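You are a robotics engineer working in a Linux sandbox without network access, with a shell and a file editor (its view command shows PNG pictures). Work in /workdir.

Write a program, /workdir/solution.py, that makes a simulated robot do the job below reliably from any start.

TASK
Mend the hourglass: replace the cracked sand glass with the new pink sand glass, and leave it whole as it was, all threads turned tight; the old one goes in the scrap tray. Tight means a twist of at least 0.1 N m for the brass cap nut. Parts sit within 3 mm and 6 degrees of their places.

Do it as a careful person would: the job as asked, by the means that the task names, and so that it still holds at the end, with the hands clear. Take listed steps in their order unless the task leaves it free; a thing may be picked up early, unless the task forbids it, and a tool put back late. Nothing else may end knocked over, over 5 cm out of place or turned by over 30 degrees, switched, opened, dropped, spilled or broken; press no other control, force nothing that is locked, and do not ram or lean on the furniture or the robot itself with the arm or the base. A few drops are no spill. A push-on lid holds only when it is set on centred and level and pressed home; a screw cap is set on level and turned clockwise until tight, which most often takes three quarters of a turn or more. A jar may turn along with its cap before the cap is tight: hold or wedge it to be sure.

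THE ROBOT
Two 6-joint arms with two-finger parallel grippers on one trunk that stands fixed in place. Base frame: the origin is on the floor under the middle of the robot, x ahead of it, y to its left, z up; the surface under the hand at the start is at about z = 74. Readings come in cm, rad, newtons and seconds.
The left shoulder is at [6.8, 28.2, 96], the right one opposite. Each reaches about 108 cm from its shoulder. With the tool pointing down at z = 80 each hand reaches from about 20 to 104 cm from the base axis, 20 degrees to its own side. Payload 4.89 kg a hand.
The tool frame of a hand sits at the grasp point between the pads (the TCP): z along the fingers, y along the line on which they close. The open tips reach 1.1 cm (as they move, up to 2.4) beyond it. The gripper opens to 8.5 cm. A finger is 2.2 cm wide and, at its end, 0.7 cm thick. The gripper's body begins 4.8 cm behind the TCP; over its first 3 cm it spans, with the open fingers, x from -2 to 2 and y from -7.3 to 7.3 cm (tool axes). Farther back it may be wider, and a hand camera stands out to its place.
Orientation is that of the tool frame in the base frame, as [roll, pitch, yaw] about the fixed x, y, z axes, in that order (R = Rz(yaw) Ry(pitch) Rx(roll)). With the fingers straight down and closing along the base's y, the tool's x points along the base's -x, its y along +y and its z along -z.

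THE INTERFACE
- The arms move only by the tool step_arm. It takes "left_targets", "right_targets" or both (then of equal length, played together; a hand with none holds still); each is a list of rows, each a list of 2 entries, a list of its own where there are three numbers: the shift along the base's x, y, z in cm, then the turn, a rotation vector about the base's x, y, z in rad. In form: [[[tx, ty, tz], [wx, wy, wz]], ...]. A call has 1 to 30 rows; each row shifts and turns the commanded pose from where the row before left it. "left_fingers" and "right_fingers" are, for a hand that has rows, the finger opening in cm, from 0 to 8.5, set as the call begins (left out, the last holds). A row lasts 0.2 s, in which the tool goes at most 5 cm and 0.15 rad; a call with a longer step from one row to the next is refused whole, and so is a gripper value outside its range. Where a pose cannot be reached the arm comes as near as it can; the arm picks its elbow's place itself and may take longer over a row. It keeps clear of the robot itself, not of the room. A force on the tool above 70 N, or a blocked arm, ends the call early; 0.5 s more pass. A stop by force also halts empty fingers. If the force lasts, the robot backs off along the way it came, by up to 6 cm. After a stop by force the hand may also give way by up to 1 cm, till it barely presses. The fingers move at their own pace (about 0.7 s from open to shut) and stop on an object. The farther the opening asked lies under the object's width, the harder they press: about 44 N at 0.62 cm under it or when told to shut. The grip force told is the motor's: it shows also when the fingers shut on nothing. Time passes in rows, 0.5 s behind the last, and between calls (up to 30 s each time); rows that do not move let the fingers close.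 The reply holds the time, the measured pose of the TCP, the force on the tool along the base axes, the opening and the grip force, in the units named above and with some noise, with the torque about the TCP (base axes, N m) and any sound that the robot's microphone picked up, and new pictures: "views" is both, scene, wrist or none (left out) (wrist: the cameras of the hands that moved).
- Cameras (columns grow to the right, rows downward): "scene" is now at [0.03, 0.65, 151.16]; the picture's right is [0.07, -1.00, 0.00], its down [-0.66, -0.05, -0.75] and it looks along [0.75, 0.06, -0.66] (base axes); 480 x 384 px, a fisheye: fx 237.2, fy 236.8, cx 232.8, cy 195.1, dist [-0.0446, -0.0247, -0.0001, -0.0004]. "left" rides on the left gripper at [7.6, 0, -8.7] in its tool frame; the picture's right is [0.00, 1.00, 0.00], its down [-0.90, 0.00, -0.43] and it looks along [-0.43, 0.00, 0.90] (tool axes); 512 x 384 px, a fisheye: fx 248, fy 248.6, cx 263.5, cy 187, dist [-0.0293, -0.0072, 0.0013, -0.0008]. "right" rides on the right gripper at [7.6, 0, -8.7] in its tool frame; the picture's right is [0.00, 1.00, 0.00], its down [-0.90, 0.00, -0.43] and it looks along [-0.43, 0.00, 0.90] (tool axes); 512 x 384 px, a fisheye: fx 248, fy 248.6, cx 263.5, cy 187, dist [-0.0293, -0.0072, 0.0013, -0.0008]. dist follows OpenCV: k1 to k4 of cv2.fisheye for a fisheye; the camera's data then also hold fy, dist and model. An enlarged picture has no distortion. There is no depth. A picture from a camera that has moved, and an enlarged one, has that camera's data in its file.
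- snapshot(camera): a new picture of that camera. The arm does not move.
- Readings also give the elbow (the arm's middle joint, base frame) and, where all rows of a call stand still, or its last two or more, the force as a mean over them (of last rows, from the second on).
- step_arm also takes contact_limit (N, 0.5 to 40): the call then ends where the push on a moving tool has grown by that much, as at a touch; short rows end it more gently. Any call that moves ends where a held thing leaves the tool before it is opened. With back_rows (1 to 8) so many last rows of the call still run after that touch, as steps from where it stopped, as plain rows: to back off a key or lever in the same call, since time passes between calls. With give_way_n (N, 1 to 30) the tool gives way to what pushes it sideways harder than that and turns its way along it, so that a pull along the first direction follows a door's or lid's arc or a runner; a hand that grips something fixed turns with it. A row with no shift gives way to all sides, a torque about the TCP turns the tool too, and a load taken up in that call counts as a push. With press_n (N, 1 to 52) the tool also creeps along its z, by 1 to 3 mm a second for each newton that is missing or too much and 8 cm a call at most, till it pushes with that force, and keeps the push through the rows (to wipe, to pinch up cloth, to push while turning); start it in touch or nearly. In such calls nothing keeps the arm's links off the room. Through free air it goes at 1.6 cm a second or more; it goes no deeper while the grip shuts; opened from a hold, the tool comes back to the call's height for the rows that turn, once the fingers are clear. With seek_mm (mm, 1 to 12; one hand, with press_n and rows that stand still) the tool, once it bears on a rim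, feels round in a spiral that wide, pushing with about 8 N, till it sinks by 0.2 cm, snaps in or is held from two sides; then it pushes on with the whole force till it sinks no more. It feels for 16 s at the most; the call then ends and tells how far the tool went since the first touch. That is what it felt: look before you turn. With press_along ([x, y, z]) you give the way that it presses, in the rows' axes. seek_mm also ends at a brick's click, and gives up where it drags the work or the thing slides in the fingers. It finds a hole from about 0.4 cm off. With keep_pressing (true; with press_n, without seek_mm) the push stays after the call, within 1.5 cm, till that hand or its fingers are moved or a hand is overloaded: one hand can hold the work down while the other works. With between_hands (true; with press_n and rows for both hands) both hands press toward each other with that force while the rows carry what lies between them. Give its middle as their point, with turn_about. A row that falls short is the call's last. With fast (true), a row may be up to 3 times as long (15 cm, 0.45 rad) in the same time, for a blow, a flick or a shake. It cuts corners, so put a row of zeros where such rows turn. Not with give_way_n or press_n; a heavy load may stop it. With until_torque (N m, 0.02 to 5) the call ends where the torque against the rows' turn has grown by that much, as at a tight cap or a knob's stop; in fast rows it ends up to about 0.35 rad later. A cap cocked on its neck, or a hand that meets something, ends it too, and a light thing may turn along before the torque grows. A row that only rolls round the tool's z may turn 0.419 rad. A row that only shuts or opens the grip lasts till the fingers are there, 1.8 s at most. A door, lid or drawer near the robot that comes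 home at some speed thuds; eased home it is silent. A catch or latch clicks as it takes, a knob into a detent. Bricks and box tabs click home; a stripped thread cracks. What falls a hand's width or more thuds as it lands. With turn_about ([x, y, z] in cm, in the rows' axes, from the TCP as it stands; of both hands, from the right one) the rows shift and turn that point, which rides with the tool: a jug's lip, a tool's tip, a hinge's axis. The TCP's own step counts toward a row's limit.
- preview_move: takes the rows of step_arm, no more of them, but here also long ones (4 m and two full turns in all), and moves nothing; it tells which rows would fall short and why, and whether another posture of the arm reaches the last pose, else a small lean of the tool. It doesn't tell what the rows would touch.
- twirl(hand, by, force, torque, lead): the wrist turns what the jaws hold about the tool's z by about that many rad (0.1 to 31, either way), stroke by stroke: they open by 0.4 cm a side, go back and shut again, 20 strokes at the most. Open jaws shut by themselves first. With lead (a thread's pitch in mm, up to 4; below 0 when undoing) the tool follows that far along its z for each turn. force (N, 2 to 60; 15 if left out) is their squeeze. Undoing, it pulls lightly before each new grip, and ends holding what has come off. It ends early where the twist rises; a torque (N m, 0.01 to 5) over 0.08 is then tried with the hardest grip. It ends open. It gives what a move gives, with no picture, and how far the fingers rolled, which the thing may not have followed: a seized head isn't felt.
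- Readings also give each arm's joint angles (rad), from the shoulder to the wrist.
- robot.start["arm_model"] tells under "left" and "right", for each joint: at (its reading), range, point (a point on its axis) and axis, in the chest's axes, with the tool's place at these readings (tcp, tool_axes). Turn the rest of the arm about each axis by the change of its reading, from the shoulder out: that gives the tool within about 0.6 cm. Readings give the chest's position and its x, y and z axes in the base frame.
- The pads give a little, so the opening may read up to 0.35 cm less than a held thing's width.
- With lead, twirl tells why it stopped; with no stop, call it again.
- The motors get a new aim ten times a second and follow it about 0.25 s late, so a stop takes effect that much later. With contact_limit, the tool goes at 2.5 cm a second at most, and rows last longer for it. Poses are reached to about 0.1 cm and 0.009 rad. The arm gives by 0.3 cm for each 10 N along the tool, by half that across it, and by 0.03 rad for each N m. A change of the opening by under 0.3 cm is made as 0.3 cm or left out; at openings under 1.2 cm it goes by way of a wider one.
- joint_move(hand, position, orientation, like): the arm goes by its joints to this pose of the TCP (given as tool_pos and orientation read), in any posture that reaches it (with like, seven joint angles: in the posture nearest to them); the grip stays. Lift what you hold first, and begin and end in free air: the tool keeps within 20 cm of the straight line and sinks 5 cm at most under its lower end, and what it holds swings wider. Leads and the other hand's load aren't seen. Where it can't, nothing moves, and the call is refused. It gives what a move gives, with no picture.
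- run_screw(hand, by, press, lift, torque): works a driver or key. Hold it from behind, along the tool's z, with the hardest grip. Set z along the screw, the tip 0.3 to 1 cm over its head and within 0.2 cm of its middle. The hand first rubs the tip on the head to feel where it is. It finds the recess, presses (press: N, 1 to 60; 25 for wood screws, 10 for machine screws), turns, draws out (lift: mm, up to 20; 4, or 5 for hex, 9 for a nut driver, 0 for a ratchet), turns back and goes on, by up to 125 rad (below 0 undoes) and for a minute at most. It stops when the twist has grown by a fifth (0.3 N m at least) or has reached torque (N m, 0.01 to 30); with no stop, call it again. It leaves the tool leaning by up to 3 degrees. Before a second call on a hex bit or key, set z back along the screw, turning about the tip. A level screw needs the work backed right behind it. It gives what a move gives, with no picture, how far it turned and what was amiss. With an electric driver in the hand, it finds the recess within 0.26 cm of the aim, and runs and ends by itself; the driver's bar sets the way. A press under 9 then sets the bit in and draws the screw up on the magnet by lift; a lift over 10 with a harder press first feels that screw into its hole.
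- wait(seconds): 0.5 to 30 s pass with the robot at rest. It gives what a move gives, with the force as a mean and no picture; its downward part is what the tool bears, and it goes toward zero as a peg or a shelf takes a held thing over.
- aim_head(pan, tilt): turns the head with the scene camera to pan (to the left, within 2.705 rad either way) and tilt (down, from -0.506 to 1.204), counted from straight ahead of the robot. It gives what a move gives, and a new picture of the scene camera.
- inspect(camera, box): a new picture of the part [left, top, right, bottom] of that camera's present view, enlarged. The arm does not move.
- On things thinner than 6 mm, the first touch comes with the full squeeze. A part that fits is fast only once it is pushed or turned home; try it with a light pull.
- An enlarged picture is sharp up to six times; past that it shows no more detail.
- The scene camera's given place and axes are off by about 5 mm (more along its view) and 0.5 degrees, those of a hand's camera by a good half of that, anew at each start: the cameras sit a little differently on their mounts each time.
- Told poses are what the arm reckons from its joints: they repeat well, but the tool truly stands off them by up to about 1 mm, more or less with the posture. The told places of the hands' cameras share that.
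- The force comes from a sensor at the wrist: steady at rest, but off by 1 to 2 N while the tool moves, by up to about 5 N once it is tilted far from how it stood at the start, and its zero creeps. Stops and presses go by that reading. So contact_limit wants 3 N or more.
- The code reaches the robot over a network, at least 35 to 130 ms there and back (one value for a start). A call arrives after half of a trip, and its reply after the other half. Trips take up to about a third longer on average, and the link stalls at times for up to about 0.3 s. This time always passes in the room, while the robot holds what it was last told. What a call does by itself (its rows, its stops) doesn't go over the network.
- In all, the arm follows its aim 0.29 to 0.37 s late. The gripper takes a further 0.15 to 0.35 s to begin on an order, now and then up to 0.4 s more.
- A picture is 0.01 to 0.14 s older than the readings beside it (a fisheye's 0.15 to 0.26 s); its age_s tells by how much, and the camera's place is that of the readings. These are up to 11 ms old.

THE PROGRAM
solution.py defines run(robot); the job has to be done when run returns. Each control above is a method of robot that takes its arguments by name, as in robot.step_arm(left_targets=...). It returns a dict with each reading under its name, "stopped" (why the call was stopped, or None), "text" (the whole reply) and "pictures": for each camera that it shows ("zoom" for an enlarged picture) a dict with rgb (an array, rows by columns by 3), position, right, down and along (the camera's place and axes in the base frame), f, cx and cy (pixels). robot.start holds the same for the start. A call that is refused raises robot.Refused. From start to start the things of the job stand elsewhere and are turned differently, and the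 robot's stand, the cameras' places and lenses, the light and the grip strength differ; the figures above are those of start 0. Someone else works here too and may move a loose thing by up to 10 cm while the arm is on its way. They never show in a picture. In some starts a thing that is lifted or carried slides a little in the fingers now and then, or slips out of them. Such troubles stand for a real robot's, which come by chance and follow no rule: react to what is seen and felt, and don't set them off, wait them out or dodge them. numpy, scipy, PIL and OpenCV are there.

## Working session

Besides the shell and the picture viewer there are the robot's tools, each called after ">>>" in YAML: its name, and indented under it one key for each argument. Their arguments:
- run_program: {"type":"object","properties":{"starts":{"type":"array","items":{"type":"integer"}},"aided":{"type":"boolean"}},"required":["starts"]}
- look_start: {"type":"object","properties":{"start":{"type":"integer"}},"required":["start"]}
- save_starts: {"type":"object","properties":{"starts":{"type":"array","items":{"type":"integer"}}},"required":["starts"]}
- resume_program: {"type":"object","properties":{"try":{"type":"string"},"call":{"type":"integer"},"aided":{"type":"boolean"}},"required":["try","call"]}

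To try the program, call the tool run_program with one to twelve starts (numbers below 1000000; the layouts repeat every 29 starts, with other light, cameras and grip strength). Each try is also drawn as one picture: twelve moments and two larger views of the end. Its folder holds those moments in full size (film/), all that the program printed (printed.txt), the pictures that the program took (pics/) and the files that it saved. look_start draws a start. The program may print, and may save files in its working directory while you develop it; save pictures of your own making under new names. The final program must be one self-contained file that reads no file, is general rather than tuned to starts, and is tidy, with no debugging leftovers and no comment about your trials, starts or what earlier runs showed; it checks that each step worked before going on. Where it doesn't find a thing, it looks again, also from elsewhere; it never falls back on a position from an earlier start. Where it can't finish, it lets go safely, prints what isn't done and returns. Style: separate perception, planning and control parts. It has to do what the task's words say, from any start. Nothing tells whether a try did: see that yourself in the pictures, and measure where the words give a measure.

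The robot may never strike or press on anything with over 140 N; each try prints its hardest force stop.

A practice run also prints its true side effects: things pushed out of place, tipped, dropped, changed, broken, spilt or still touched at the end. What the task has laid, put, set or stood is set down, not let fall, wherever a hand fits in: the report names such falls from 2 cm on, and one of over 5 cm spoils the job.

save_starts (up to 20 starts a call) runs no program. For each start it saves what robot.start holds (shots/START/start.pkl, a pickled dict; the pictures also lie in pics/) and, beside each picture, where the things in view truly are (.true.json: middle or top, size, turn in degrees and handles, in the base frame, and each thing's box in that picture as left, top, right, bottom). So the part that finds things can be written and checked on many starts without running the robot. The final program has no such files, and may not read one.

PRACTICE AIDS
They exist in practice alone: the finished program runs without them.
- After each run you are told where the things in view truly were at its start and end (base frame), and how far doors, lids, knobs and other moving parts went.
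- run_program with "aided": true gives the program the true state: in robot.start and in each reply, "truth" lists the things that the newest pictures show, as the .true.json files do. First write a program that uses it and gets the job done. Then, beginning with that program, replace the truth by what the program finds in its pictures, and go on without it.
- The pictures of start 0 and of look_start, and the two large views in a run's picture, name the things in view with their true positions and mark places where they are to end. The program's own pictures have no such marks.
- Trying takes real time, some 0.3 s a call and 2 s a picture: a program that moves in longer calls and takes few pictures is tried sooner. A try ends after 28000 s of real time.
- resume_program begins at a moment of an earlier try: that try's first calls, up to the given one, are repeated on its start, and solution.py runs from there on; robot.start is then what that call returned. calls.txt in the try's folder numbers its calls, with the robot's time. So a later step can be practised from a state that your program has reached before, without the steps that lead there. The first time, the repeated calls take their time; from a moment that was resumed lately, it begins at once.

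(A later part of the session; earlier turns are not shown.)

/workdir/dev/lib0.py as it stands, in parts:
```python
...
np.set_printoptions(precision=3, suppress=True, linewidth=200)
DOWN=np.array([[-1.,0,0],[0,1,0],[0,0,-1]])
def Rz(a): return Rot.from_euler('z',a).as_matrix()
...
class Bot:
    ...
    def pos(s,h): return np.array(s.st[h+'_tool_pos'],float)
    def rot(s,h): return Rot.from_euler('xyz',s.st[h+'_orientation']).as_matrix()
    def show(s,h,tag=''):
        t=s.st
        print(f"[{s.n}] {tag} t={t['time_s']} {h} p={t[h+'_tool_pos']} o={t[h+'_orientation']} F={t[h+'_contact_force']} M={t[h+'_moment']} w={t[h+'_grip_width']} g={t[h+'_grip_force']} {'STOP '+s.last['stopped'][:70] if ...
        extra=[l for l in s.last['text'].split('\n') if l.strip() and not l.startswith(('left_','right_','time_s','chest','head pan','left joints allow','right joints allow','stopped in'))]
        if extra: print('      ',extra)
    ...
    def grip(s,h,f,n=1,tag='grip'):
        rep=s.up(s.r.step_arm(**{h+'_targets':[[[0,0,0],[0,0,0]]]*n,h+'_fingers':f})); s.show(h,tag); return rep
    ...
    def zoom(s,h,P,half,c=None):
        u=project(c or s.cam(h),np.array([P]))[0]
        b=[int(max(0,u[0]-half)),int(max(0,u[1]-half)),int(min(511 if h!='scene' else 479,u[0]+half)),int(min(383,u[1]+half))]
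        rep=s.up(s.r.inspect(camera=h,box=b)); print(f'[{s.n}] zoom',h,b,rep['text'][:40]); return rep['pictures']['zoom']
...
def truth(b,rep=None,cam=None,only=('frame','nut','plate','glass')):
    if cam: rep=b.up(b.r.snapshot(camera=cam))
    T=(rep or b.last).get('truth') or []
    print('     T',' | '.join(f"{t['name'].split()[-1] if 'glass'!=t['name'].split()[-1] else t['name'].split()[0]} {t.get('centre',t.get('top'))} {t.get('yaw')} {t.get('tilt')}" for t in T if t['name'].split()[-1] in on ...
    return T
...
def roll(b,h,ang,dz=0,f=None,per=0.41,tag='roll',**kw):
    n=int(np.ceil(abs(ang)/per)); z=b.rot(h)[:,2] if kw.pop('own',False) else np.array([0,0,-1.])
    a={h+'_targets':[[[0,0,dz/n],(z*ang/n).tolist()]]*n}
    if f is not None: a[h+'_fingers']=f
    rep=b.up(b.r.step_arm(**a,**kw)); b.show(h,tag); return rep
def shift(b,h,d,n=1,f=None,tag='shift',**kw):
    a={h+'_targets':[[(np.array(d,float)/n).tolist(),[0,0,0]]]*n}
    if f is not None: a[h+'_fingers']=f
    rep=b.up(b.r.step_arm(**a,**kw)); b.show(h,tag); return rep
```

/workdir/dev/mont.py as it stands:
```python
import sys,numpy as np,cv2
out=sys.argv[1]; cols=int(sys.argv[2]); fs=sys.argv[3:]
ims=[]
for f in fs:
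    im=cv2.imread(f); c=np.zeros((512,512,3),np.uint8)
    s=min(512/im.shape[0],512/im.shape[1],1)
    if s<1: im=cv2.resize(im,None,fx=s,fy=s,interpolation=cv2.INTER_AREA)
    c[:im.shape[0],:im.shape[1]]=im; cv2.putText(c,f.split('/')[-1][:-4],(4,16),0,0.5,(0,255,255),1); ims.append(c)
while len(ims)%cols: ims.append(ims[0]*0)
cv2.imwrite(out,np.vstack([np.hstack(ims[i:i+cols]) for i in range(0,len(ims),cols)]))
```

>>> run_program:
  starts: [0,1,2,3]

```text
start 0: the program ran to its end; ended at 62 s after 52 calls; force stops 0; side effects: none; picture: runs/008_start0/film.png
truly, at the start (base frame, cm): hourglass frame middle [82.2, 6.3, 83.2], turned -92.0 degrees; pink sand glass middle [88.6, 19.1, 81.2], turned -92.0 degrees; hourglass end plate middle [82.1, 6.3, 90.7], turned -92.0 degrees; brass cap nut middle [79.9, 10.5, 91.9], turned -92.0 degrees; brass cap nut middle [79.7, 2.4, 91.9], turned -92.0 degrees; cracked sand glass middle [82.2, 6.3, 83.0], turned -92.0 degrees; scrap tray top [84.4, -13.8, 75.1], turned -92.0 degrees
truly, at the end (base frame, cm): hourglass frame middle [82.2, 6.3, 83.2], turned -92.0 degrees; pink sand glass middle [88.6, 19.1, 81.2], turned -92.0 degrees; hourglass end plate middle [82.1, 6.3, 90.7], turned -92.0 degrees; brass cap nut middle [79.9, 10.5, 91.9], turned -92.0 degrees; brass cap nut middle [79.7, 2.4, 91.9], turned -92.0 degrees; cracked sand glass middle [82.2, 6.3, 83.0], turned -92.0 degrees; scrap tray top [84.4, -13.8, 75.1], turned -92.0 degrees; blue work board middle [85.2, 6.2, 74.3], turned -92.0 degrees; scrap tray middle [84.4, -13.8, 76.2], turned -92.0 degrees
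41.5 d [0, 0, 0] [0, -0.005, 0] 1 0 | err mm [0.1 0.3 0.4] mrad [-5.  3.  0.] [0.5, -0.6, -0.1] [1.18, -0.25, 0.44] [0.08, 0.08, -0.01]
42.5 d [0, 0, 0] [0, -0.005, 0] 1 0 | err mm [-0.1  0.3  0.4] mrad [-3. -1.  1.] [0.6, -0.7, 0.2] [1.18, -0.25, 0.44] [0.09, 0.11, -0.01]
43.5 d [0, 0, 0] [0, -0.005, 0] 1 0 | err mm [-0.   0.3  0.4] mrad [-3. -4. -0.] [0.8, -1.0, 0.0] [1.18, -0.25, 0.44] [0.13, 0.12, 0.0]
44.7 d [0, 0, 2] [0, 0, 0] 2 0 | err mm [-0.1  0.4 -0.1] mrad [-3. -4. -0.] [0.8, -1.5, -1.0] [1.18, -0.25, 0.44] [0.22, 0.12, -0.01]
45.9 d [0, 0, -2] [0, 0, 0] 2 0 | err mm [-0.2  0.5  0.3] mrad [-3. -4. -0.] [0.9, -1.0, 0.4] [1.18, -0.25, 0.44] [0.13, 0.14, 0.03]
47.1 d [0, 0, 2] [0, 0, 0] 2 0 | err mm [-0.1  0.3 -0.2] mrad [-3. -4. -0.] [0.8, -0.3, -0.9] [1.18, -0.25, 0.44] [0.02, 0.1, 0.0]
50.3 d [0, 0, -2] [0, 0, 0] 8 4 | err mm [0.4 0.3 0.3] mrad [-3. -4. -0.] [0.9, -0.4, 0.6] [0.92, -0.61, 0.34] [0.05, 0.14, 0.01]
51.5 d [0, 0, 2] [0, 0, 0] 2 0 | err mm [-0.2  0.4 -0.2] mrad [-3. -4. -0.] [1.4, 0.4, -0.2] [0.92, -0.61, 0.34] [-0.08, 0.21, -0.01]
52.7 d [0, 0, -2] [0, 0, 0] 2 0 | err mm [-0.   0.4  0.3] mrad [-3. -4. -0.] [0.6, -0.1, 0.1] [0.92, -0.61, 0.34] [0.01, 0.08, 0.01]
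53.9 d [0, 0, 2] [0, 0, 0] 2 0 | err mm [-0.3  0.5 -0.6] mrad [-3. -4. -0.] [0.6, -0.7, -0.1] [0.92, -0.61, 0.34] [0.08, 0.09, 0.0]
57.1 d [0, 0, -2] [0, 0, 0] 8 4 | err mm [-0.3  0.5  0.1] mrad [-3. -4. -0.] [0.2, -0.5, 0.7] [0.29, -0.35, 0.61] [0.06, 0.04, 0.01]
[61.98 12.06 98.02] [-0.1, -0.4, 0.4] [0.23, -0.35, 0.6] [0.05, 0.0, 0.01]
[61.98 12.06 98.02] [0.4, -0.4, 0.6] [0.22, -0.37, 0.56] [0.05, 0.07, 0.01]
[61.98 12.06 98.02] [0.5, -0.2, 0.5] [0.25, -0.35, 0.56] [0.03, 0.08, 0.01]
time_s: 61.9
left_tool_pos: [61.98, 12.06, 98.02]
left_orientation: [-3.133, 0.01, -3.142]
left_contact_force: [0.5, -0.2, 0.5]
left_mean force: [0.25, -0.35, 0.56]
left_moment: [0.03, 0.08, 0.01]
left_grip_width: 8.52
left_grip_force: 0.1
left_joint angles: [0.276, 0.361, 0.0, 1.566, 1.939, 1.566, 0.276]
left_elbow: [20.19, 37.19, 135.8]
right_tool_pos: [52.54, -19.59, 119.1]
right_orientation: [-3.142, 0.0, 3.14]
right_contact_force: [-0.1, 0.4, 0.2]
right_mean force: [0.03, 0.2, 0.2]
right_moment: [-0.05, -0.01, 0.0]
right_grip_width: 8.52
right_grip_force: 0.2
right_joint angles: [0.187, 0.023, 0.0, 1.424, 1.447, 1.571, 0.187]
right_elbow: [6.81, -41.09, 138.5]
chest position: [0.0, 0.01, 96.0]
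chest axes: [[1.0, 0.0, 0.0], [0.0, 1.0, 0.0], [0.0, 0.0, 1.0]]
head pan, tilt: [0.075, 0.726]

start 1: the program ran to its end; ended at 61 s after 52 calls; force stops 0; side effects: none; picture: runs/008_start1/film.png
truly, at the start (base frame, cm): hourglass frame middle [86.6, 10.3, 83.2], turned -89.0 degrees; pink sand glass middle [92.3, 23.4, 81.2], turned -89.0 degrees; hourglass end plate middle [86.6, 10.3, 90.7], turned -89.0 degrees; brass cap nut middle [91.3, 10.4, 91.9], turned -89.0 degrees; brass cap nut middle [84.2, 14.3, 91.9], turned -89.0 degrees; brass cap nut middle [84.3, 6.2, 91.9], turned -89.0 degrees; cracked sand glass middle [86.6, 10.3, 83.0], turned -89.0 degrees; scrap tray top [90.0, -9.6, 75.1], turned -89.0 degrees
truly, at the end (base frame, cm): hourglass frame middle [86.6, 10.3, 83.2], turned -89.0 degrees; pink sand glass middle [92.3, 23.4, 81.2], turned -89.0 degrees; hourglass end plate middle [86.6, 10.3, 90.7], turned -89.0 degrees; brass cap nut middle [91.3, 10.4, 91.9], turned -89.0 degrees; brass cap nut middle [84.2, 14.3, 91.9], turned -89.0 degrees; brass cap nut middle [84.3, 6.2, 91.9], turned -89.0 degrees; cracked sand glass middle [86.6, 10.3, 83.0], turned -89.0 degrees; scrap tray top [90.0, -9.6, 75.1], turned -89.0 degrees; blue work board middle [89.6, 10.4, 74.3], turned -89.0 degrees; scrap tray middle [90.0, -9.6, 76.2], turned -89.0 degrees
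5, 0] 1 0 | err mm [ 0.2  0.6 -0.3] mrad [-2. -2. -4.] [0.0, 0.7, -0.2] [-0.15, 0.79, -0.26] [-0.12, 0.0, -0.01]
42.0 d [0, 0, 0] [0, -0.005, 0] 1 0 | err mm [ 0.2  0.6 -0.2] mrad [-2.  1. -4.] [0.2, 0.8, -0.1] [-0.15, 0.79, -0.26] [-0.14, 0.03, -0.01]
43.0 d [0, 0, 0] [0, -0.005, 0] 1 0 | err mm [ 0.1  0.6 -0.2] mrad [-1. -3. -4.] [0.3, 0.5, 0.2] [-0.15, 0.79, -0.26] [-0.1, 0.05, -0.01]
44.1 d [0, 0, 2] [0, 0, 0] 2 0 | err mm [ 0.2  0.5 -0.1] mrad [-1. -3. -4.] [-0.1, 0.3, -1.0] [-0.15, 0.79, -0.26] [-0.08, -0.01, -0.02]
45.3 d [0, 0, -2] [0, 0, 0] 2 0 | err mm [0.3 0.4 0.2] mrad [-1. -3. -4.] [0.2, 0.6, 0.4] [-0.15, 0.79, -0.26] [-0.12, 0.03, -0.01]
46.5 d [0, 0, 2] [0, 0, 0] 2 0 | err mm [-0.   0.4 -0.4] mrad [-1. -1. -4.] [-0.1, 0.6, -0.4] [-0.15, 0.79, -0.26] [-0.13, -0.02, -0.02]
49.7 d [0, 0, -2] [0, 0, 0] 8 4 | err mm [ 0.2  0.4 -0.5] mrad [-1. -3. -4.] [-0.1, 1.1, 0.2] [0.1, 1.13, 0.04] [-0.19, -0.01, 0.01]
50.9 d [0, 0, 2] [0, 0, 0] 2 0 | err mm [ 0.3  0.6 -0.4] mrad [-1. -3. -4.] [0.1, 1.0, -0.3] [0.1, 1.13, 0.04] [-0.16, 0.0, -0.02]
52.1 d [0, 0, -2] [0, 0, 0] 2 0 | err mm [ 0.6  0.5 -0.2] mrad [-1. -3. -4.] [0.1, 1.1, 0.4] [0.1, 1.13, 0.04] [-0.17, 0.01, 0.0]
53.3 d [0, 0, 2] [0, 0, 0] 2 0 | err mm [ 0.4  0.7 -0.4] mrad [-1. -3. -4.] [0.3, 0.5, -0.6] [0.1, 1.13, 0.04] [-0.08, 0.06, -0.02]
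56.5 d [0, 0, -2] [0, 0, 0] 8 4 | err mm [ 0.2  0.6 -0.4] mrad [-1. -3. -4.] [0.2, 0.7, -0.1] [0.18, 0.72, -0.09] [-0.12, 0.03, -0.01]
[62.03 12.07 97.97] [0.2, 0.8, 0.0] [0.12, 0.76, -0.08] [-0.13, 0.04, -0.01]
[62.03 12.07 97.97] [0.1, 0.7, 0.0] [0.12, 0.73, -0.09] [-0.11, 0.03, -0.01]
[62.03 12.07 97.97] [0.3, 0.7, -0.1] [0.13, 0.72, -0.11] [-0.11, 0.04, -0.02]
time_s: 61.3
left_tool_pos: [62.03, 12.07, 97.97]
left_orientation: [-3.135, 0.009, 3.138]
left_contact_force: [0.3, 0.7, -0.1]
left_mean force: [0.13, 0.72, -0.11]
left_moment: [-0.11, 0.04, -0.02]
left_grip_width: 8.53
left_grip_force: 0.1
left_joint angles: [0.276, 0.363, 0.0, 1.564, 1.936, 1.566, 0.272]
left_elbow: [20.32, 37.21, 135.71]
right_tool_pos: [51.73, -21.53, 117.19]
right_orientation: [3.14, 0.0, -3.141]
right_contact_force: [0.5, -0.5, 0.2]
right_mean force: [0.46, -0.59, 0.22]
right_moment: [0.07, 0.07, 0.0]
right_grip_width: 8.53
right_grip_force: 0.0
right_joint angles: [0.15, -0.019, 0.0, 1.517, 1.497, 1.571, 0.15]
right_elbow: [5.08, -41.41, 138.5]
chest position: [-0.0, -0.0, 96.01]
chest axes: [[1.0, 0.0, 0.0], [0.0, 1.0, 0.0], [0.0, 0.0, 1.0]]
head pan, tilt: [-0.021, 0.834]

start 2: the program ran to its end; ended at 58 s after 52 calls; force stops 0; side effects: none; picture: runs/008_start2/film.png
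truly, at the start (base frame, cm): hourglass frame middle [82.4, -3.0, 83.2], turned -93.0 degrees; pink sand glass middle [89.0, 9.6, 81.2], turned -93.0 degrees; hourglass end plate middle [82.4, -3.0, 90.7], turned -93.0 degrees; brass cap nut middle [87.1, -3.3, 91.9], turned -93.0 degrees; brass cap nut middle [79.8, -7.0, 91.9], turned -93.0 degrees; cracked sand glass middle [82.4, -3.0, 83.0], turned -93.0 degrees; scrap tray top [84.3, -23.1, 75.1], turned -93.0 degrees
truly, at the end (base frame, cm): hourglass frame middle [82.4, -3.0, 83.2], turned -93.0 degrees; pink sand glass middle [89.0, 9.6, 81.2], turned -93.0 degrees; hourglass end plate middle [82.4, -3.0, 90.7], turned -93.0 degrees; brass cap nut middle [87.1, -3.3, 91.9], turned -93.0 degrees; brass cap nut middle [79.8, -7.0, 91.9], turned -93.0 degrees; cracked sand glass middle [82.4, -3.0, 83.0], turned -93.0 degrees; scrap tray top [84.3, -23.1, 75.1], turned -93.0 degrees; blue work board middle [85.4, -3.2, 74.3], turned -93.0 degrees
0.01]
38.7 d [0, 0, 0] [0, -0.005, 0] 1 0 | err mm [-0.3  0.2 -0.1] mrad [-3.  5. -2.] [0.8, -0.2, -0.2] [0.28, 0.3, 0.47] [0.04, 0.12, 0.01]
39.6 d [0, 0, 0] [0, -0.005, 0] 1 0 | err mm [-0.4  0.2 -0.1] mrad [-3.  1. -2.] [0.7, 0.1, -0.4] [0.28, 0.3, 0.47] [-0.01, 0.1, 0.0]
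40.6 d [0, 0, 0] [0, -0.005, 0] 1 0 | err mm [0.6 0.3 0. ] mrad [-3. -3. -2.] [0.8, 0.1, -0.3] [0.28, 0.3, 0.47] [-0.01, 0.11, 0.01]
41.7 d [0, 0, 2] [0, 0, 0] 2 0 | err mm [ 0.1  0.2 -0.2] mrad [-3. -3. -2.] [0.7, 0.1, -0.6] [0.28, 0.3, 0.47] [-0.01, 0.1, 0.01]
42.8 d [0, 0, -2] [0, 0, 0] 2 0 | err mm [-0.2  0.3  0. ] mrad [-3. -3. -2.] [0.9, -0.1, -0.1] [0.28, 0.3, 0.47] [0.02, 0.13, 0.01]
44.0 d [0, 0, 2] [0, 0, 0] 2 0 | err mm [-0.5  0.2 -0.2] mrad [-3. -3. -2.] [0.5, 0.5, -0.5] [0.28, 0.3, 0.47] [-0.07, 0.07, 0.01]
47.1 d [0, 0, -2] [0, 0, 0] 8 4 | err mm [-0.2  0.1  0.3] mrad [-3. -3. -2.] [0.7, 0.2, -0.4] [0.66, 0.13, -0.22] [-0.01, 0.1, 0.02]
48.2 d [0, 0, 2] [0, 0, 0] 2 0 | err mm [-0.5  0.3 -0.5] mrad [-3. -3. -2.] [0.3, 0.1, -0.9] [0.66, 0.13, -0.22] [-0.01, 0.04, 0.0]
49.4 d [0, 0, -2] [0, 0, 0] 2 0 | err mm [0.2 0.3 0.2] mrad [-3. -3. -2.] [0.5, 0.3, 0.2] [0.66, 0.13, -0.22] [-0.03, 0.06, 0.02]
50.5 d [0, 0, 2] [0, 0, 0] 2 0 | err mm [-0.   0.4 -0.4] mrad [-3. -3. -2.] [0.4, 0.1, -0.3] [0.66, 0.13, -0.22] [-0.01, 0.06, 0.0]
53.7 d [0, 0, -2] [0, 0, 0] 8 4 | err mm [0.2 0.2 0.3] mrad [-3. -3. -2.] [0.4, 0.3, -0.4] [0.56, 0.2, -0.19] [-0.04, 0.04, 0.02]
[62.03 12.03 98.04] [0.6, 0.4, -0.2] [0.55, 0.21, -0.2] [-0.06, 0.09, 0.02]
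[62.03 12.03 98.04] [0.5, 0.1, -0.3] [0.59, 0.22, -0.22] [-0.02, 0.07, 0.02]
[62.03 12.03 98.04] [0.7, 0.3, -0.1] [0.57, 0.22, -0.21] [-0.05, 0.09, 0.02]
time_s: 58.3
left_tool_pos: [62.03, 12.03, 98.04]
left_orientation: [-3.133, 0.009, 3.14]
left_contact_force: [0.7, 0.3, -0.1]
left_mean force: [0.57, 0.22, -0.21]
left_moment: [-0.05, 0.09, 0.02]
left_grip_width: 8.52
left_grip_force: 0.2
left_joint angles: [0.276, 0.363, 0.0, 1.564, 1.937, 1.566, 0.276]
left_elbow: [20.29, 37.19, 135.69]
right_tool_pos: [51.71, -21.64, 118.88]
right_orientation: [-3.141, 0.0, 3.14]
right_contact_force: [0.3, 0.3, 0.1]
right_mean force: [0.45, 0.02, 0.0]
right_moment: [-0.03, 0.05, -0.02]
right_grip_width: 8.52
right_grip_force: 0.0
right_joint angles: [0.148, -0.017, 0.0, 1.47, 1.454, 1.571, 0.148]
right_elbow: [5.22, -41.39, 138.49]
chest position: [-0.02, -0.01, 95.99]
chest axes: [[1.0, 0.0, 0.0], [0.0, 1.0, 0.0], [0.0, 0.0, 1.0]]
head pan, tilt: [0.021, 0.768]

start 3: the program ran to its end; ended at 55 s after 52 calls; force stops 0; side effects: none; picture: runs/008_start3/film.png
truly, at the start (base frame, cm): hourglass frame middle [86.8, 8.9, 83.2], turned -88.0 degrees; pink sand glass middle [92.5, 22.0, 81.2], turned -88.0 degrees; hourglass end plate middle [86.8, 8.9, 90.7], turned -88.0 degrees; brass cap nut middle [91.5, 9.0, 91.9], turned -88.0 degrees; brass cap nut middle [84.4, 12.9, 91.9], turned -88.0 degrees; brass cap nut middle [84.6, 4.7, 91.9], turned -88.0 degrees; cracked sand glass middle [86.8, 8.9, 83.0], turned -88.0 degrees; scrap tray top [90.4, -11.0, 75.1], turned -88.0 degrees
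truly, at the end (base frame, cm): hourglass frame middle [86.8, 8.9, 83.2], turned -88.0 degrees; pink sand glass middle [92.5, 22.0, 81.2], turned -88.0 degrees; hourglass end plate middle [86.8, 8.9, 90.7], turned -88.0 degrees; brass cap nut middle [91.5, 9.0, 91.9], turned -88.0 degrees; brass cap nut middle [84.4, 12.9, 91.9], turned -88.0 degrees; brass cap nut middle [84.6, 4.7, 91.9], turned -88.0 degrees; cracked sand glass middle [86.8, 8.9, 83.0], turned -88.0 degrees; scrap tray top [90.4, -11.0, 75.1], turned -88.0 degrees; blue work board middle [89.8, 9.0, 74.3], turned -88.0 degrees; scrap tray middle [90.4, -11.0, 76.2], turned -88.0 degrees
5, 0] 1 0 | err mm [ 0.1 -0.5  0.4] mrad [-3. -0.  0.] [-0.1, 0.2, -0.3] [0.07, 0.56, 0.27] [-0.05, -0.01, 0.01]
37.2 d [0, 0, 0] [0, -0.005, 0] 1 0 | err mm [ 0.2 -0.5  0.3] mrad [-3.  5.  0.] [0.0, -0.1, -0.4] [0.07, 0.56, 0.27] [0.01, 0.0, 0.01]
38.1 d [0, 0, 0] [0, -0.005, 0] 1 0 | err mm [ 0.1 -0.6  0.3] mrad [ 2. -3. -0.] [0.1, 0.1, -0.1] [0.07, 0.56, 0.27] [-0.02, 0.01, -0.01]
39.1 d [0, 0, 2] [0, 0, 0] 2 0 | err mm [ 0.3 -0.3  0.4] mrad [ 2. -3. -0.] [-0.1, 0.4, -0.5] [0.07, 0.56, 0.27] [-0.06, -0.02, -0.01]
40.2 d [0, 0, -2] [0, 0, 0] 2 0 | err mm [-0.  -0.3  0.1] mrad [ 2. -3. -0.] [0.1, 0.6, 0.3] [0.07, 0.56, 0.27] [-0.07, 0.0, 0.02]
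41.3 d [0, 0, 2] [0, 0, 0] 2 0 | err mm [-0.1 -0.5  0.3] mrad [ 2. -3. -0.] [0.0, 0.5, -0.4] [0.07, 0.56, 0.27] [-0.07, -0.03, -0.01]
44.4 d [0, 0, -2] [0, 0, 0] 8 4 | err mm [ 0.3 -0.6  0.7] mrad [ 2. -3. -0.] [-0.3, 0.4, 0.7] [-0.41, 0.4, 0.47] [-0.05, -0.05, 0.0]
45.4 d [0, 0, 2] [0, 0, 0] 2 0 | err mm [ 0.1 -0.4 -0.2] mrad [ 2. -1. -0.] [-0.2, 0.2, -0.9] [-0.41, 0.4, 0.47] [-0.04, -0.06, -0.01]
46.5 d [0, 0, -2] [0, 0, 0] 2 0 | err mm [-0.2 -0.4  0.5] mrad [ 2. -3. -0.] [-0.2, 0.4, 0.4] [-0.41, 0.4, 0.47] [-0.05, -0.04, -0.02]
47.6 d [0, 0, 2] [0, 0, 0] 2 0 | err mm [-0.2 -0.3  0. ] mrad [ 2. -3. -0.] [-0.2, 0.7, -0.9] [-0.41, 0.4, 0.47] [-0.09, -0.05, -0.01]
50.7 d [0, 0, -2] [0, 0, 0] 8 4 | err mm [ 0.2 -0.4  0.4] mrad [ 2. -3. -0.] [-0.1, 0.3, 0.4] [-0.02, 0.51, 0.45] [-0.04, -0.03, 0.01]
[62.03 11.97 98.05] [0.0, 0.6, 0.7] [-0.04, 0.51, 0.46] [-0.08, -0.01, 0.02]
[62.03 11.97 98.05] [0.2, 0.6, 0.6] [-0.04, 0.54, 0.47] [-0.09, 0.01, 0.02]
[62.03 11.97 98.05] [-0.2, 0.6, 0.3] [-0.01, 0.53, 0.47] [-0.08, -0.04, 0.01]
time_s: 55.4
left_tool_pos: [62.03, 11.97, 98.05]
left_orientation: [-3.138, 0.009, -3.142]
left_contact_force: [-0.2, 0.6, 0.3]
left_mean force: [-0.01, 0.53, 0.47]
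left_moment: [-0.08, -0.04, 0.01]
left_grip_width: 8.52
left_grip_force: 0.0
left_joint angles: [0.279, 0.363, 0.0, 1.56, 1.932, 1.571, 0.279]
left_elbow: [20.3, 37.21, 135.7]
right_tool_pos: [54.22, -14.24, 110.11]
right_orientation: [3.14, 0.0, 3.14]
right_contact_force: [-0.3, 0.1, 0.1]
right_mean force: [-0.31, 0.2, 0.15]
right_moment: [-0.03, -0.05, 0.01]
right_grip_width: 8.52
right_grip_force: 0.2
right_joint angles: [0.279, 0.117, 0.0, 1.553, 1.672, 1.569, 0.281]
right_elbow: [10.63, -40.0, 138.2]
chest position: [-0.02, 0.01, 96.0]
chest axes: [[1.0, 0.0, 0.0], [0.0, 1.0, 0.0], [0.0, 0.0, 1.0]]
head pan, tilt: [-0.358, 0.735]
```

```bash
cd /workdir; ls runs; cat runs/*_start3/printed.txt | head -60
```

```text
002_start1
004_start0
005_start0
006_start0
007_start0
008_start0
008_start1
008_start2
008_start3
2.9 d [0, 0, 0] [0, 0, 0] 1 0 | err mm [-0.5 -0.1  0.1] mrad [-0. -0.  0.] [0.0, 0.4, 0.1] [0.05, 0.54, 0.29] [-0.05, 0.0, 0.01]
3.8 d [0, 0, 0] [0, 0, 0] 1 0 | err mm [-0.5 -0.1  0.1] mrad [-0. -0.  0.] [-0.1, 0.5, 0.3] [0.07, 0.51, 0.29] [-0.06, -0.02, 0.0]
4.7 d [0, 0, 0] [0, 0, 0] 1 0 | err mm [-0.5 -0.1  0. ] mrad [-0. -0.  0.] [0.2, 0.6, 0.3] [0.05, 0.56, 0.27] [-0.08, 0.04, 0.01]
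6.7 d [0, 0, 0] [0, 0, 0] 1 6 | err mm [-0.5 -0.1  0. ] mrad [-0. -0.  0.] [0.3, 0.5, 0.2] [0.07, 0.56, 0.27] [-0.05, 0.03, 0.01]
7.6 d [0.02, 0, 0] [0, 0, 0] 1 0 | err mm [ 0.1 -0.4  0.2] mrad [-0. -0.  0.] [-0.2, 0.2, 0.0] [0.07, 0.56, 0.27] [-0.03, -0.03, 0.0]
8.4 d [0.02, 0, 0] [0, 0, 0] 1 0 | err mm [-0.1 -0.4  0.2] mrad [-0. -0.  0.] [-0.2, 0.2, -0.1] [0.07, 0.56, 0.27] [-0.03, -0.02, 0.0]
9.3 d [0.02, 0, 0] [0, 0, 0] 1 0 | err mm [-0.3 -0.3  0.2] mrad [-0. -0.  0.] [-0.1, 0.1, 0.0] [0.07, 0.56, 0.27] [-0.04, -0.01, 0.01]
10.2 d [0.05, 0, 0] [0, 0, 0] 1 0 | err mm [-0.8 -0.4  0.2] mrad [-0. -0.  0.] [-0.1, 0.2, 0.0] [0.07, 0.56, 0.27] [-0.04, -0.02, 0.01]
11.1 d [-0.05, 0, 0] [0, 0, 0] 1 0 | err mm [-0.3 -0.4  0.2] mrad [-0. -0.  0.] [-0.3, 0.1, 0.1] [0.07, 0.56, 0.27] [-0.02, -0.04, 0.01]
11.9 d [-0.05, 0, 0] [0, 0, 0] 1 0 | err mm [ 0.2 -0.3  0.2] mrad [-0. -0.  0.] [-0.2, 0.2, 0.2] [0.07, 0.56, 0.27] [-0.03, -0.03, 0.0]
12.8 d [-0.2, 0, 0] [0, 0, 0] 1 0 | err mm [0.3 0.5 0.3] mrad [-0. -0.  0.] [-0.3, 0.5, -0.2] [0.07, 0.56, 0.27] [-0.08, -0.05, 0.0]
13.7 d [0.2, 0, 0] [0, 0, 0] 1 0 | err mm [ 0.1 -0.5  0.3] mrad [-0. -0.  0.] [0.2, 0.5, 0.1] [0.07, 0.56, 0.27] [-0.07, 0.03, 0.01]
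14.5 d [0, 0.02, 0] [0, 0, 0] 1 0 | err mm [ 0.1 -0.6  0.3] mrad [-0. -0.  0.] [-0.1, 0.7, 0.0] [0.07, 0.56, 0.27] [-0.09, -0.01, 0.0]
15.4 d [0, 0.02, 0] [0, 0, 0] 1 0 | err mm [ 0.1 -0.9  0.3] mrad [-0. -0.  0.] [0.2, 0.4, 0.4] [0.07, 0.56, 0.27] [-0.06, 0.02, 0.0]
16.2 d [0, 0.02, 0] [0, 0, 0] 1 0 | err mm [-0.1  0.3  0.2] mrad [-0. -0.  0.] [-0.1, 0.2, 0.0] [0.07, 0.56, 0.27] [-0.03, -0.04, 0.0]
17.2 d [0, 0.05, 0] [0, 0, 0] 1 0 | err mm [-0.1 -0.3  0.2] mrad [-0. -0.  0.] [0.0, 0.4, -0.1] [0.07, 0.56, 0.27] [-0.06, -0.02, 0.0]
18.1 d [0, -0.05, 0] [0, 0, 0] 1 0 | err mm [-0.1  0.2  0.2] mrad [-0. -0.  0.] [0.0, 0.1, 0.1] [0.07, 0.56, 0.27] [-0.01, -0.01, 0.0]
18.9 d [0, -0.05, 0] [0, 0, 0] 1 0 | err mm [ 0.3 -0.7  0.2] mrad [-0. -0.  0.] [-0.4, 0.3, 0.4] [0.07, 0.56, 0.27] [-0.04, -0.07, 0.0]
19.8 d [0, -0.2, 0] [0, 0, 0] 1 0 | err mm [-0.3 -0.2  0.4] mrad [-0. -0.  0.] [0.0, 0.4, 0.4] [0.07, 0.56, 0.27] [-0.07, 0.01, -0.01]
20.7 d [0, 0.2, 0] [0, 0, 0] 1 0 | err mm [ 0.2 -0.4  0.3] mrad [-0. -0.  0.] [0.1, 0.1, 0.5] [0.07, 0.56, 0.27] [-0.02, 0.01, 0.02]
21.5 d [0, 0, 0.02] [0, 0, 0] 1 0 | err mm [ 0.1 -0.5  0.2] mrad [-0. -0.  0.] [0.1, 0.3, 0.1] [0.07, 0.56, 0.27] [-0.04, 0.02, 0.01]
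22.4 d [0, 0, 0.02] [0, 0, 0] 1 0 | err mm [ 0.1 -0.5 -0.1] mrad [-0. -0.  0.] [0.0, 0.1, 0.4] [0.07, 0.56, 0.27] [-0.02, -0.01, 0.0]
23.3 d [0, 0, 0.02] [0, 0, 0] 1 0 | err mm [ 0.1 -0.5 -0.2] mrad [-0. -0.  0.] [0.1, 0.3, 0.3] [0.07, 0.56, 0.27] [-0.04, 0.01, 0.02]
24.1 d [0, 0, 0.05] [0, 0, 0] 1 0 | err mm [ 0.2 -0.7  0.4] mrad [-0. -0.  0.] [0.1, 0.3, 0.3] [0.07, 0.56, 0.27] [-0.04, 0.01, 0.01]
25.0 d [0, 0, -0.05] [0, 0, 0] 1 0 | err mm [ 0.2 -0.7  0.8] mrad [-0. -0.  0.] [0.2, 0.4, 0.0] [0.07, 0.56, 0.27] [-0.06, 0.03, 0.0]
25.9 d [0, 0, -0.05] [0, 0, 0] 1 0 | err mm [ 0.2 -0.6  0.1] mrad [-0. -0.  0.] [-0.4, 0.7, 0.3] [0.07, 0.56, 0.27] [-0.1, -0.07, 0.0]
26.8 d [0, 0, -0.2] [0, 0, 0] 1 0 | err mm [ 0.3 -0.7  0.2] mrad [-0. -0.  0.] [0.1, 0.4, 0.3] [0.07, 0.56, 0.27] [-0.06, 0.0, 0.01]
27.6 d [0, 0, 0.2] [0, 0, 0] 1 0 | err mm [ 0.1 -0.6  0.4] mrad [-0. -0.  0.] [-0.3, 0.3, -0.1] [0.07, 0.56, 0.27] [-0.03, -0.05, 0.0]
28.5 d [0, 0, 0] [0.002, 0, 0] 1 0 | err mm [ 0.1 -0.6  0.2] mrad [-2. -0.  0.] [-0.2, 0.4, 0.1] [0.07, 0.56, 0.27] [-0.05, -0.04, 0.0]
29.4 d [0, 0, 0] [0.002, 0, 0] 1 0 | err mm [ 0.1 -0.6  0.2] mrad [-4. -0.  0.] [-0.4, 0.4, 0.1] [0.07, 0.56, 0.27] [-0.04, -0.08, 0.01]
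30.2 d [0, 0, 0] [0.005, 0, 0] 1 0 | err mm [ 0.1 -0.7  0.3] mrad [-0. -4. -1.] [-0.3, 0.2, 0.2] [0.07, 0.56, 0.27] [-0.02, -0.05, 0.01]
31.1 d [0, 0, 0] [-0.005, 0, 0] 1 0 | err mm [ 0.1 -0.7  0.2] mrad [ 5. -4. -1.] [-0.3, 0.5, 0.2] [0.07, 0.56, 0.27] [-0.07, -0.05, 0.0]
32.0 d [0, 0, 0] [-0.005, 0, 0] 1 0 | err mm [ 0.1 -0.5  0.2] mrad [ 2. -0. -1.] [-0.1, -0.2, 0.3] [0.07, 0.56, 0.27] [0.03, -0.01, 0.01]
32.9 d [0, 0, 0] [-0.005, 0, 0] 1 0 | err mm [ 0.2 -0.4  0.3] mrad [-3.  4.  1.] [0.1, 0.1, 0.1] [0.07, 0.56, 0.27] [-0.02, 0.0, 0.0]
33.7 d [0, 0, 0] [0, 0.002, 0] 1 0 | err mm [ 0.2 -0.5  0.3] mrad [-3.  2.  1.] [-0.2, 0.1, 0.1] [0.07, 0.56, 0.27] [-0.02, -0.03, 0.01]
34.6 d [0, 0, 0] [0, 0.002, 0] 1 0 | err mm [ 0.2 -0.5  0.3] mrad [-3. -0.  1.] [0.0, 0.0, 0.3] [0.07, 0.56, 0.27] [-0.01, 0.01, 0.0]
35.5 d [0, 0, 0] [0, 0.005, 0] 1 0 | err mm [ 0.3 -0.5  0.3] mrad [0. 2. 0.] [-0.4, 0.1, -0.2] [0.07, 0.56, 0.27] [-0.01, -0.06, 0.02]
36.4 d [0, 0, 0] [0, -0.005, 0] 1 0 | err mm [ 0.1 -0.5  0.4] mrad [-3. -0.  0.] [-0.1, 0.2, -0.3] [0.07, 0.56, 0.27] [-0.05, -0.01, 0.01]
37.2 d [0, 0, 0] [0, -0.005, 0] 1 0 | err mm [ 0.2 -0.5  0.3] mrad [-3.  5.  0.] [0.0, -0.1, -0.4] [0.07, 0.56, 0.27] [0.01, 0.0, 0.01]
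38.1 d [0, 0, 0] [0, -0.005, 0] 1 0 | err mm [ 0.1 -0.6  0.3] mrad [ 2. -3. -0.] [0.1, 0.1, -0.1] [0.07, 0.56, 0.27] [-0.02, 0.01, -0.01]
39.1 d [0, 0, 2] [0, 0, 0] 2 0 | err mm [ 0.3 -0.3  0.4] mrad [ 2. -3. -0.] [-0.1, 0.4, -0.5] [0.07, 0.56, 0.27] [-0.06, -0.02, -0.01]
40.2 d [0, 0, -2] [0, 0, 0] 2 0 | err mm [-0.  -0.3  0.1] mrad [ 2. -3. -0.] [0.1, 0.6, 0.3] [0.07, 0.56, 0.27] [-0.07, 0.0, 0.02]
41.3 d [0, 0, 2] [0, 0, 0] 2 0 | err mm [-0.1 -0.5  0.3] mrad [ 2. -3. -0.] [0.0, 0.5, -0.4] [0.07, 0.56, 0.27] [-0.07, -0.03, -0.01]
44.4 d [0, 0, -2] [0, 0, 0] 8 4 | err mm [ 0.3 -0.6  0.7] mrad [ 2. -3. -0.] [-0.3, 0.4, 0.7] [-0.41, 0.4, 0.47] [-0.05, -0.05, 0.0]
45.4 d [0, 0, 2] [0, 0, 0] 2 0 | err mm [ 0.1 -0.4 -0.2] mrad [ 2. -1. -0.] [-0.2, 0.2, -0.9] [-0.41, 0.4, 0.47] [-0.04, -0.06, -0.01]
46.5 d [0, 0, -2] [0, 0, 0] 2 0 | err mm [-0.2 -0.4  0.5] mrad [ 2. -3. -0.] [-0.2, 0.4, 0.4] [-0.41, 0.4, 0.47] [-0.05, -0.04, -0.02]
47.6 d [0, 0, 2] [0, 0, 0] 2 0 | err mm [-0.2 -0.3  0. ] mrad [ 2. -3. -0.] [-0.2, 0.7, -0.9] [-0.41, 0.4, 0.47] [-0.09, -0.05, -0.01]
50.7 d [0, 0, -2] [0, 0, 0] 8 4 | err mm [ 0.2 -0.4  0.4] mrad [ 2. -3. -0.] [-0.1, 0.3, 0.4] [-0.02, 0.51, 0.45] [-0.04, -0.03, 0.01]
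[62.03 11.97 98.05] [0.0, 0.6, 0.7] [-0.04, 0.51, 0.46] [-0.08, -0.01, 0.02]
[62.03 11.97 98.05] [0.2, 0.6, 0.6] [-0.04, 0.54, 0.47] [-0.09, 0.01, 0.02]
[62.03 11.97 98.05] [-0.2, 0.6, 0.3] [-0.01, 0.53, 0.47] [-0.08, -0.04, 0.01]
time_s: 55.4
left_tool_pos: [62.03, 11.97, 98.05]
left_orientation: [-3.138, 0.009, -3.142]
left_contact_force: [-0.2, 0.6, 0.3]
left_mean force: [-0.01, 0.53, 0.47]
left_moment: [-0.08, -0.04, 0.01]
left_grip_width: 8.52
left_grip_force: 0.0
left_joint angles: [0.279, 0.363, 0.0, 1.56, 1.932, 1.571, 0.279]
```

```bash
cd /workdir; python3 - <<'E'
s=open('dev/lib0.py').read()
s=s.replace("DOWN=np.array","import builtins\ndef print(*a):\n    with open('log.txt','a') as f: builtins.print(*a,file=f)\nDOWN=np.array",1)
s=s.replace("""{h} p={t[h+'_tool_pos']} o={t[h+'_orientation']} F={t[h+'_contact_force']} M={t[h+'_moment']}""","""p={t[h+'_tool_pos']} tilt={np.round(s.rot(h)[:2,2]*1000)} yaw={t[h+'_orientation'][2]} F={t[h+'_contact_force']} Mz={t[h+'_moment'][2]}""")
open('dev/lib0.py','w').write(s)
E
cat > dev/e5.py <<'E'
def run(robot):
    b=Bot(robot); h='left'; b.last=robot.start
    roll(b,h,2.6)
    z0=92.7
    for i in range(10):
        shift(b,h,[0,0,z0+0.083*i-b.pos(h)[2]],tag='z')
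        b.grip(h,1.7)
        roll(b,h,-5.2,0.083)
        if i>=5:
            truth(b,cam=h,only=('frame','nut'))
            shift(b,h,[0,0,0.5],n=10,tag='pull',contact_limit=3)
            if not b.last['stopped']: break
        b.grip(h,3.2)
        roll(b,h,5.2)
    shift(b,h,[0,0,2],n=10,contact_limit=3)
    truth(b,cam=h)
    b.zoom(h,b.pos(h)+[0,0,-2.5],45)
E
cat dev/lib0.py dev/e5.py > solution.py
```

```text
(no output)
```

>>> resume_program:
  try: "runs/006_start0"
  call: 37
  aided: true

```text
start 0: the program ran to its end; ended at 150 s after 48 calls; force stops 0; side effects: hourglass nut2 is still touched; picture: runs/009_start0/film.png
truly, at the start (base frame, cm): hourglass frame middle [82.2, 6.3, 83.2], turned -92.0 degrees; pink sand glass middle [88.6, 19.1, 81.2], turned -92.0 degrees; hourglass end plate middle [82.1, 6.3, 90.7], turned -92.0 degrees; brass cap nut middle [79.9, 10.5, 91.9], turned -92.0 degrees; brass cap nut middle [79.7, 2.4, 91.9], turned -92.0 degrees; cracked sand glass middle [82.2, 6.3, 83.0], turned -92.0 degrees; scrap tray top [84.4, -13.8, 75.1], turned -92.0 degrees
truly, at the end (base frame, cm): hourglass frame middle [64.0, 8.0, 82.5], turned -92.0 degrees; pink sand glass middle [88.6, 19.1, 81.2], turned -92.0 degrees; hourglass end plate middle [64.0, 8.0, 90.0], turned -92.0 degrees; brass cap nut middle [68.7, 7.8, 91.2], turned -92.0 degrees; brass cap nut middle [61.8, 12.1, 94.4], turned 132.0 degrees; brass cap nut middle [61.5, 4.0, 91.2], turned -92.0 degrees; cracked sand glass middle [64.0, 8.0, 82.3], turned -92.0 degrees; scrap tray top [84.4, -13.8, 75.1], turned -92.0 degrees; blue work board middle [85.2, 6.2, 74.3], turned -92.0 degrees; scrap tray middle [84.4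, -13.8, 76.2], turned -92.0 degrees
```

```bash
cd /workdir; D=$(ls -d runs/* | tail -1); ls $D; grep -v "\] z t" $D/log.txt | cut -c1-170
```

```text
calls.txt
film
film.png
log.txt
pics
printed.txt
solution.py
[1] roll t=59.3 p=[61.82, 12.1, 92.82] tilt=[4. 1.] yaw=0.534 F=[0.1, -0.5, -0.1] Mz=0.01 w=3.16 g=0.1 
[3] grip t=61.7 p=[61.84, 12.1, 92.7] tilt=[4. 1.] yaw=0.536 F=[0.6, -1.2, -0.4] Mz=0.02 w=2.08 g=16.1 
[4] roll t=65.0 p=[61.83, 12.12, 92.78] tilt=[ 3. -1.] yaw=-0.543 F=[-0.1, 2.9, 0.1] Mz=0.0 w=2.08 g=16.9 
[5] grip t=66.4 p=[61.84, 12.1, 92.8] tilt=[ 2. -1.] yaw=-0.541 F=[0.8, 0.2, -0.1] Mz=0.0 w=3.16 g=0.0 
[6] roll t=69.9 p=[61.83, 12.09, 92.78] tilt=[ 3. -0.] yaw=0.534 F=[0.2, -0.1, -0.2] Mz=0.02 w=3.16 g=0.0 
[8] grip t=72.3 p=[61.83, 12.12, 92.81] tilt=[ 3. -0.] yaw=0.536 F=[0.3, -0.2, 0.3] Mz=0.01 w=2.08 g=20.8 
[9] roll t=75.8 p=[61.81, 12.11, 92.9] tilt=[ 2. -6.] yaw=-0.544 F=[0.0, 0.0, -2.6] Mz=-0.01 w=2.08 g=20.6 
[10] grip t=77.2 p=[61.83, 12.1, 92.95] tilt=[ 2. -6.] yaw=-0.543 F=[0.7, -0.5, -0.2] Mz=-0.01 w=3.2 g=0.0 
[11] roll t=80.6 p=[61.81, 12.09, 92.93] tilt=[ 4. -2.] yaw=0.538 F=[-0.3, -0.2, 0.2] Mz=0.0 w=3.2 g=0.1 
[13] grip t=83.7 p=[61.81, 12.09, 92.94] tilt=[ 4. -2.] yaw=0.539 F=[-0.2, 0.0, 2.9] Mz=0.02 w=2.04 g=16.5 
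[14] roll t=87.1 p=[61.81, 12.11, 93.06] tilt=[-1. -6.] yaw=-0.545 F=[0.5, -1.1, 0.2] Mz=-0.03 w=2.04 g=16.5 
[15] grip t=88.5 p=[61.81, 12.11, 93.06] tilt=[-1. -6.] yaw=-0.545 F=[0.5, -0.5, 0.0] Mz=-0.02 w=3.24 g=0.1 
[16] roll t=91.8 p=[61.8, 12.09, 93.07] tilt=[ 7. -2.] yaw=0.536 F=[0.5, -0.9, 0.4] Mz=0.01 w=3.24 g=0.2 
[18] grip t=94.4 p=[61.8, 12.12, 92.93] tilt=[ 5. -3.] yaw=0.538 F=[0.0, -0.7, 0.6] Mz=0.0 w=2.08 g=20.1 
[19] roll t=97.8 p=[61.82, 12.1, 93.02] tilt=[ 1. -6.] yaw=-0.545 F=[0.8, 0.1, 0.0] Mz=-0.02 w=2.08 g=19.8 
[20] grip t=99.6 p=[61.82, 12.1, 93.02] tilt=[ 1. -6.] yaw=-0.545 F=[0.3, 0.4, 0.1] Mz=0.0 w=3.16 g=0.1 
[21] roll t=103.1 p=[61.82, 12.09, 93.06] tilt=[ 6. -1.] yaw=0.536 F=[0.7, -1.0, 0.2] Mz=0.0 w=3.2 g=0.0 
[23] grip t=105.5 p=[61.81, 12.1, 93.06] tilt=[5. 1.] yaw=0.537 F=[0.3, -0.4, 0.3] Mz=0.01 w=2.04 g=16.9 
[24] roll t=108.9 p=[61.78, 12.11, 93.14] tilt=[ 6. -3.] yaw=-0.55 F=[0.9, 0.2, 0.1] Mz=-0.01 w=2.04 g=16.6 
[25] grip t=110.3 p=[61.78, 12.11, 93.14] tilt=[ 1. -2.] yaw=-0.543 F=[1.2, -0.2, -0.2] Mz=0.0 w=3.16 g=0.0 
[26] roll t=113.7 p=[61.77, 12.1, 93.13] tilt=[ 3. -0.] yaw=0.543 F=[0.4, -0.2, -0.2] Mz=0.01 w=3.16 g=0.1 
[28] grip t=116.0 p=[61.77, 12.1, 93.13] tilt=[2. 1.] yaw=0.536 F=[0.5, -0.4, -0.2] Mz=0.01 w=2.0 g=16.3 
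[29] roll t=119.5 p=[61.77, 12.13, 93.18] tilt=[ 2. -6.] yaw=-0.544 F=[0.1, 0.8, -1.1] Mz=-0.01 w=2.0 g=16.2 
     T frame [64.0, 8.0, 82.5] -92.0 0 | nut [68.7, 7.8, 91.2] -92.0 0 | nut [61.8, 12.1, 91.7] -105.0 0 | nut [61.5, 4.0, 91.2] -92.0 0
[31] pull t=121.2 p=[61.77, 12.13, 93.18] tilt=[ 3. -4.] yaw=-0.544 F=[0.2, -0.1, -0.3] Mz=0.01 w=2.0 g=16.8 STOP stopped in row 5 (left hand): the force on the tool chan
[32] grip t=122.6 p=[61.77, 12.13, 93.18] tilt=[ 2. -6.] yaw=-0.544 F=[0.8, 0.2, 0.1] Mz=0.0 w=3.24 g=0.1 
[33] roll t=126.0 p=[61.79, 12.12, 93.16] tilt=[4. 1.] yaw=0.536 F=[0.5, -0.1, -0.5] Mz=0.03 w=3.24 g=0.0 
[35] grip t=128.6 p=[61.8, 12.12, 93.3] tilt=[4. 1.] yaw=0.536 F=[0.1, 0.0, -0.5] Mz=0.01 w=2.08 g=19.5 
[36] roll t=131.9 p=[61.8, 12.1, 93.36] tilt=[ 2. -6.] yaw=-0.544 F=[-0.3, 0.1, 0.2] Mz=0.0 w=2.08 g=19.6 
     T frame [64.0, 8.0, 82.5] -92.0 0 | nut [68.7, 7.8, 91.2] -92.0 0 | nut [61.8, 12.1, 91.8] -166.0 0 | nut [61.5, 4.0, 91.2] -92.0 0
[38] pull t=133.7 p=[61.8, 12.1, 93.36] tilt=[ 2. -6.] yaw=-0.543 F=[-0.7, 0.1, -0.1] Mz=0.02 w=2.08 g=19.2 STOP stopped in row 5 (left hand): the force on the tool chang
[39] grip t=135.1 p=[61.8, 12.09, 93.36] tilt=[ 2. -6.] yaw=-0.543 F=[-0.4, -0.1, -0.1] Mz=0.02 w=3.2 g=0.0 
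[40] roll t=138.5 p=[61.79, 12.08, 93.34] tilt=[3. 3.] yaw=0.541 F=[0.2, -0.6, 0.8] Mz=0.0 w=3.2 g=0.1 
[42] grip t=140.9 p=[61.79, 12.09, 93.33] tilt=[3. 1.] yaw=0.534 F=[0.0, -0.4, 0.2] Mz=0.0 w=2.0 g=16.8 
[43] roll t=144.3 p=[61.79, 12.11, 93.41] tilt=[ 1. -5.] yaw=-0.545 F=[1.0, -0.6, -0.6] Mz=0.01 w=2.0 g=16.4 
     T frame [64.0, 8.0, 82.5] -92.0 0 | nut [68.7, 7.8, 91.2] -92.0 0 | nut [61.8, 12.1, 91.9] 132.0 0 | nut [61.5, 4.0, 91.2] -92.0 0
[45] pull t=147.2 p=[61.8, 12.11, 93.89] tilt=[ 1. -5.] yaw=-0.545 F=[0.4, -0.7, -0.3] Mz=0.01 w=2.0 g=16.9 
[46] shift t=150.0 p=[61.77, 12.11, 95.94] tilt=[ 1. -5.] yaw=-0.545 F=[0.6, -0.6, -0.8] Mz=-0.01 w=2.0 g=16.8 
     T frame [64.0, 8.0, 82.5] -92.0 0 | pink [88.6, 19.1, 81.2] -92.0 0 | plate [64.0, 8.0, 90.0] -92.0 0 | nut [68.7, 7.8, 91.2] -92.0 0 | nut [61.8, 12.1, 94.4] 132.0 
[48] zoom left [218, 179, 308, 269] 5.39 times; it has an f, cx and cy of it
```

```bash
cd /workdir; P=runs/009_start0/pics; ls $P; python3 dev/mont.py tmp/a.png 2 $(ls $P/*left.png | tail -1) $(ls $P/*zoom.png | tail -1)
```

```text
087_left.json
087_left.png
096_left.json
096_left.png
104_left.json
104_left.png
108_left.json
108_left.png
109_zoom.json
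109_zoom.png
```

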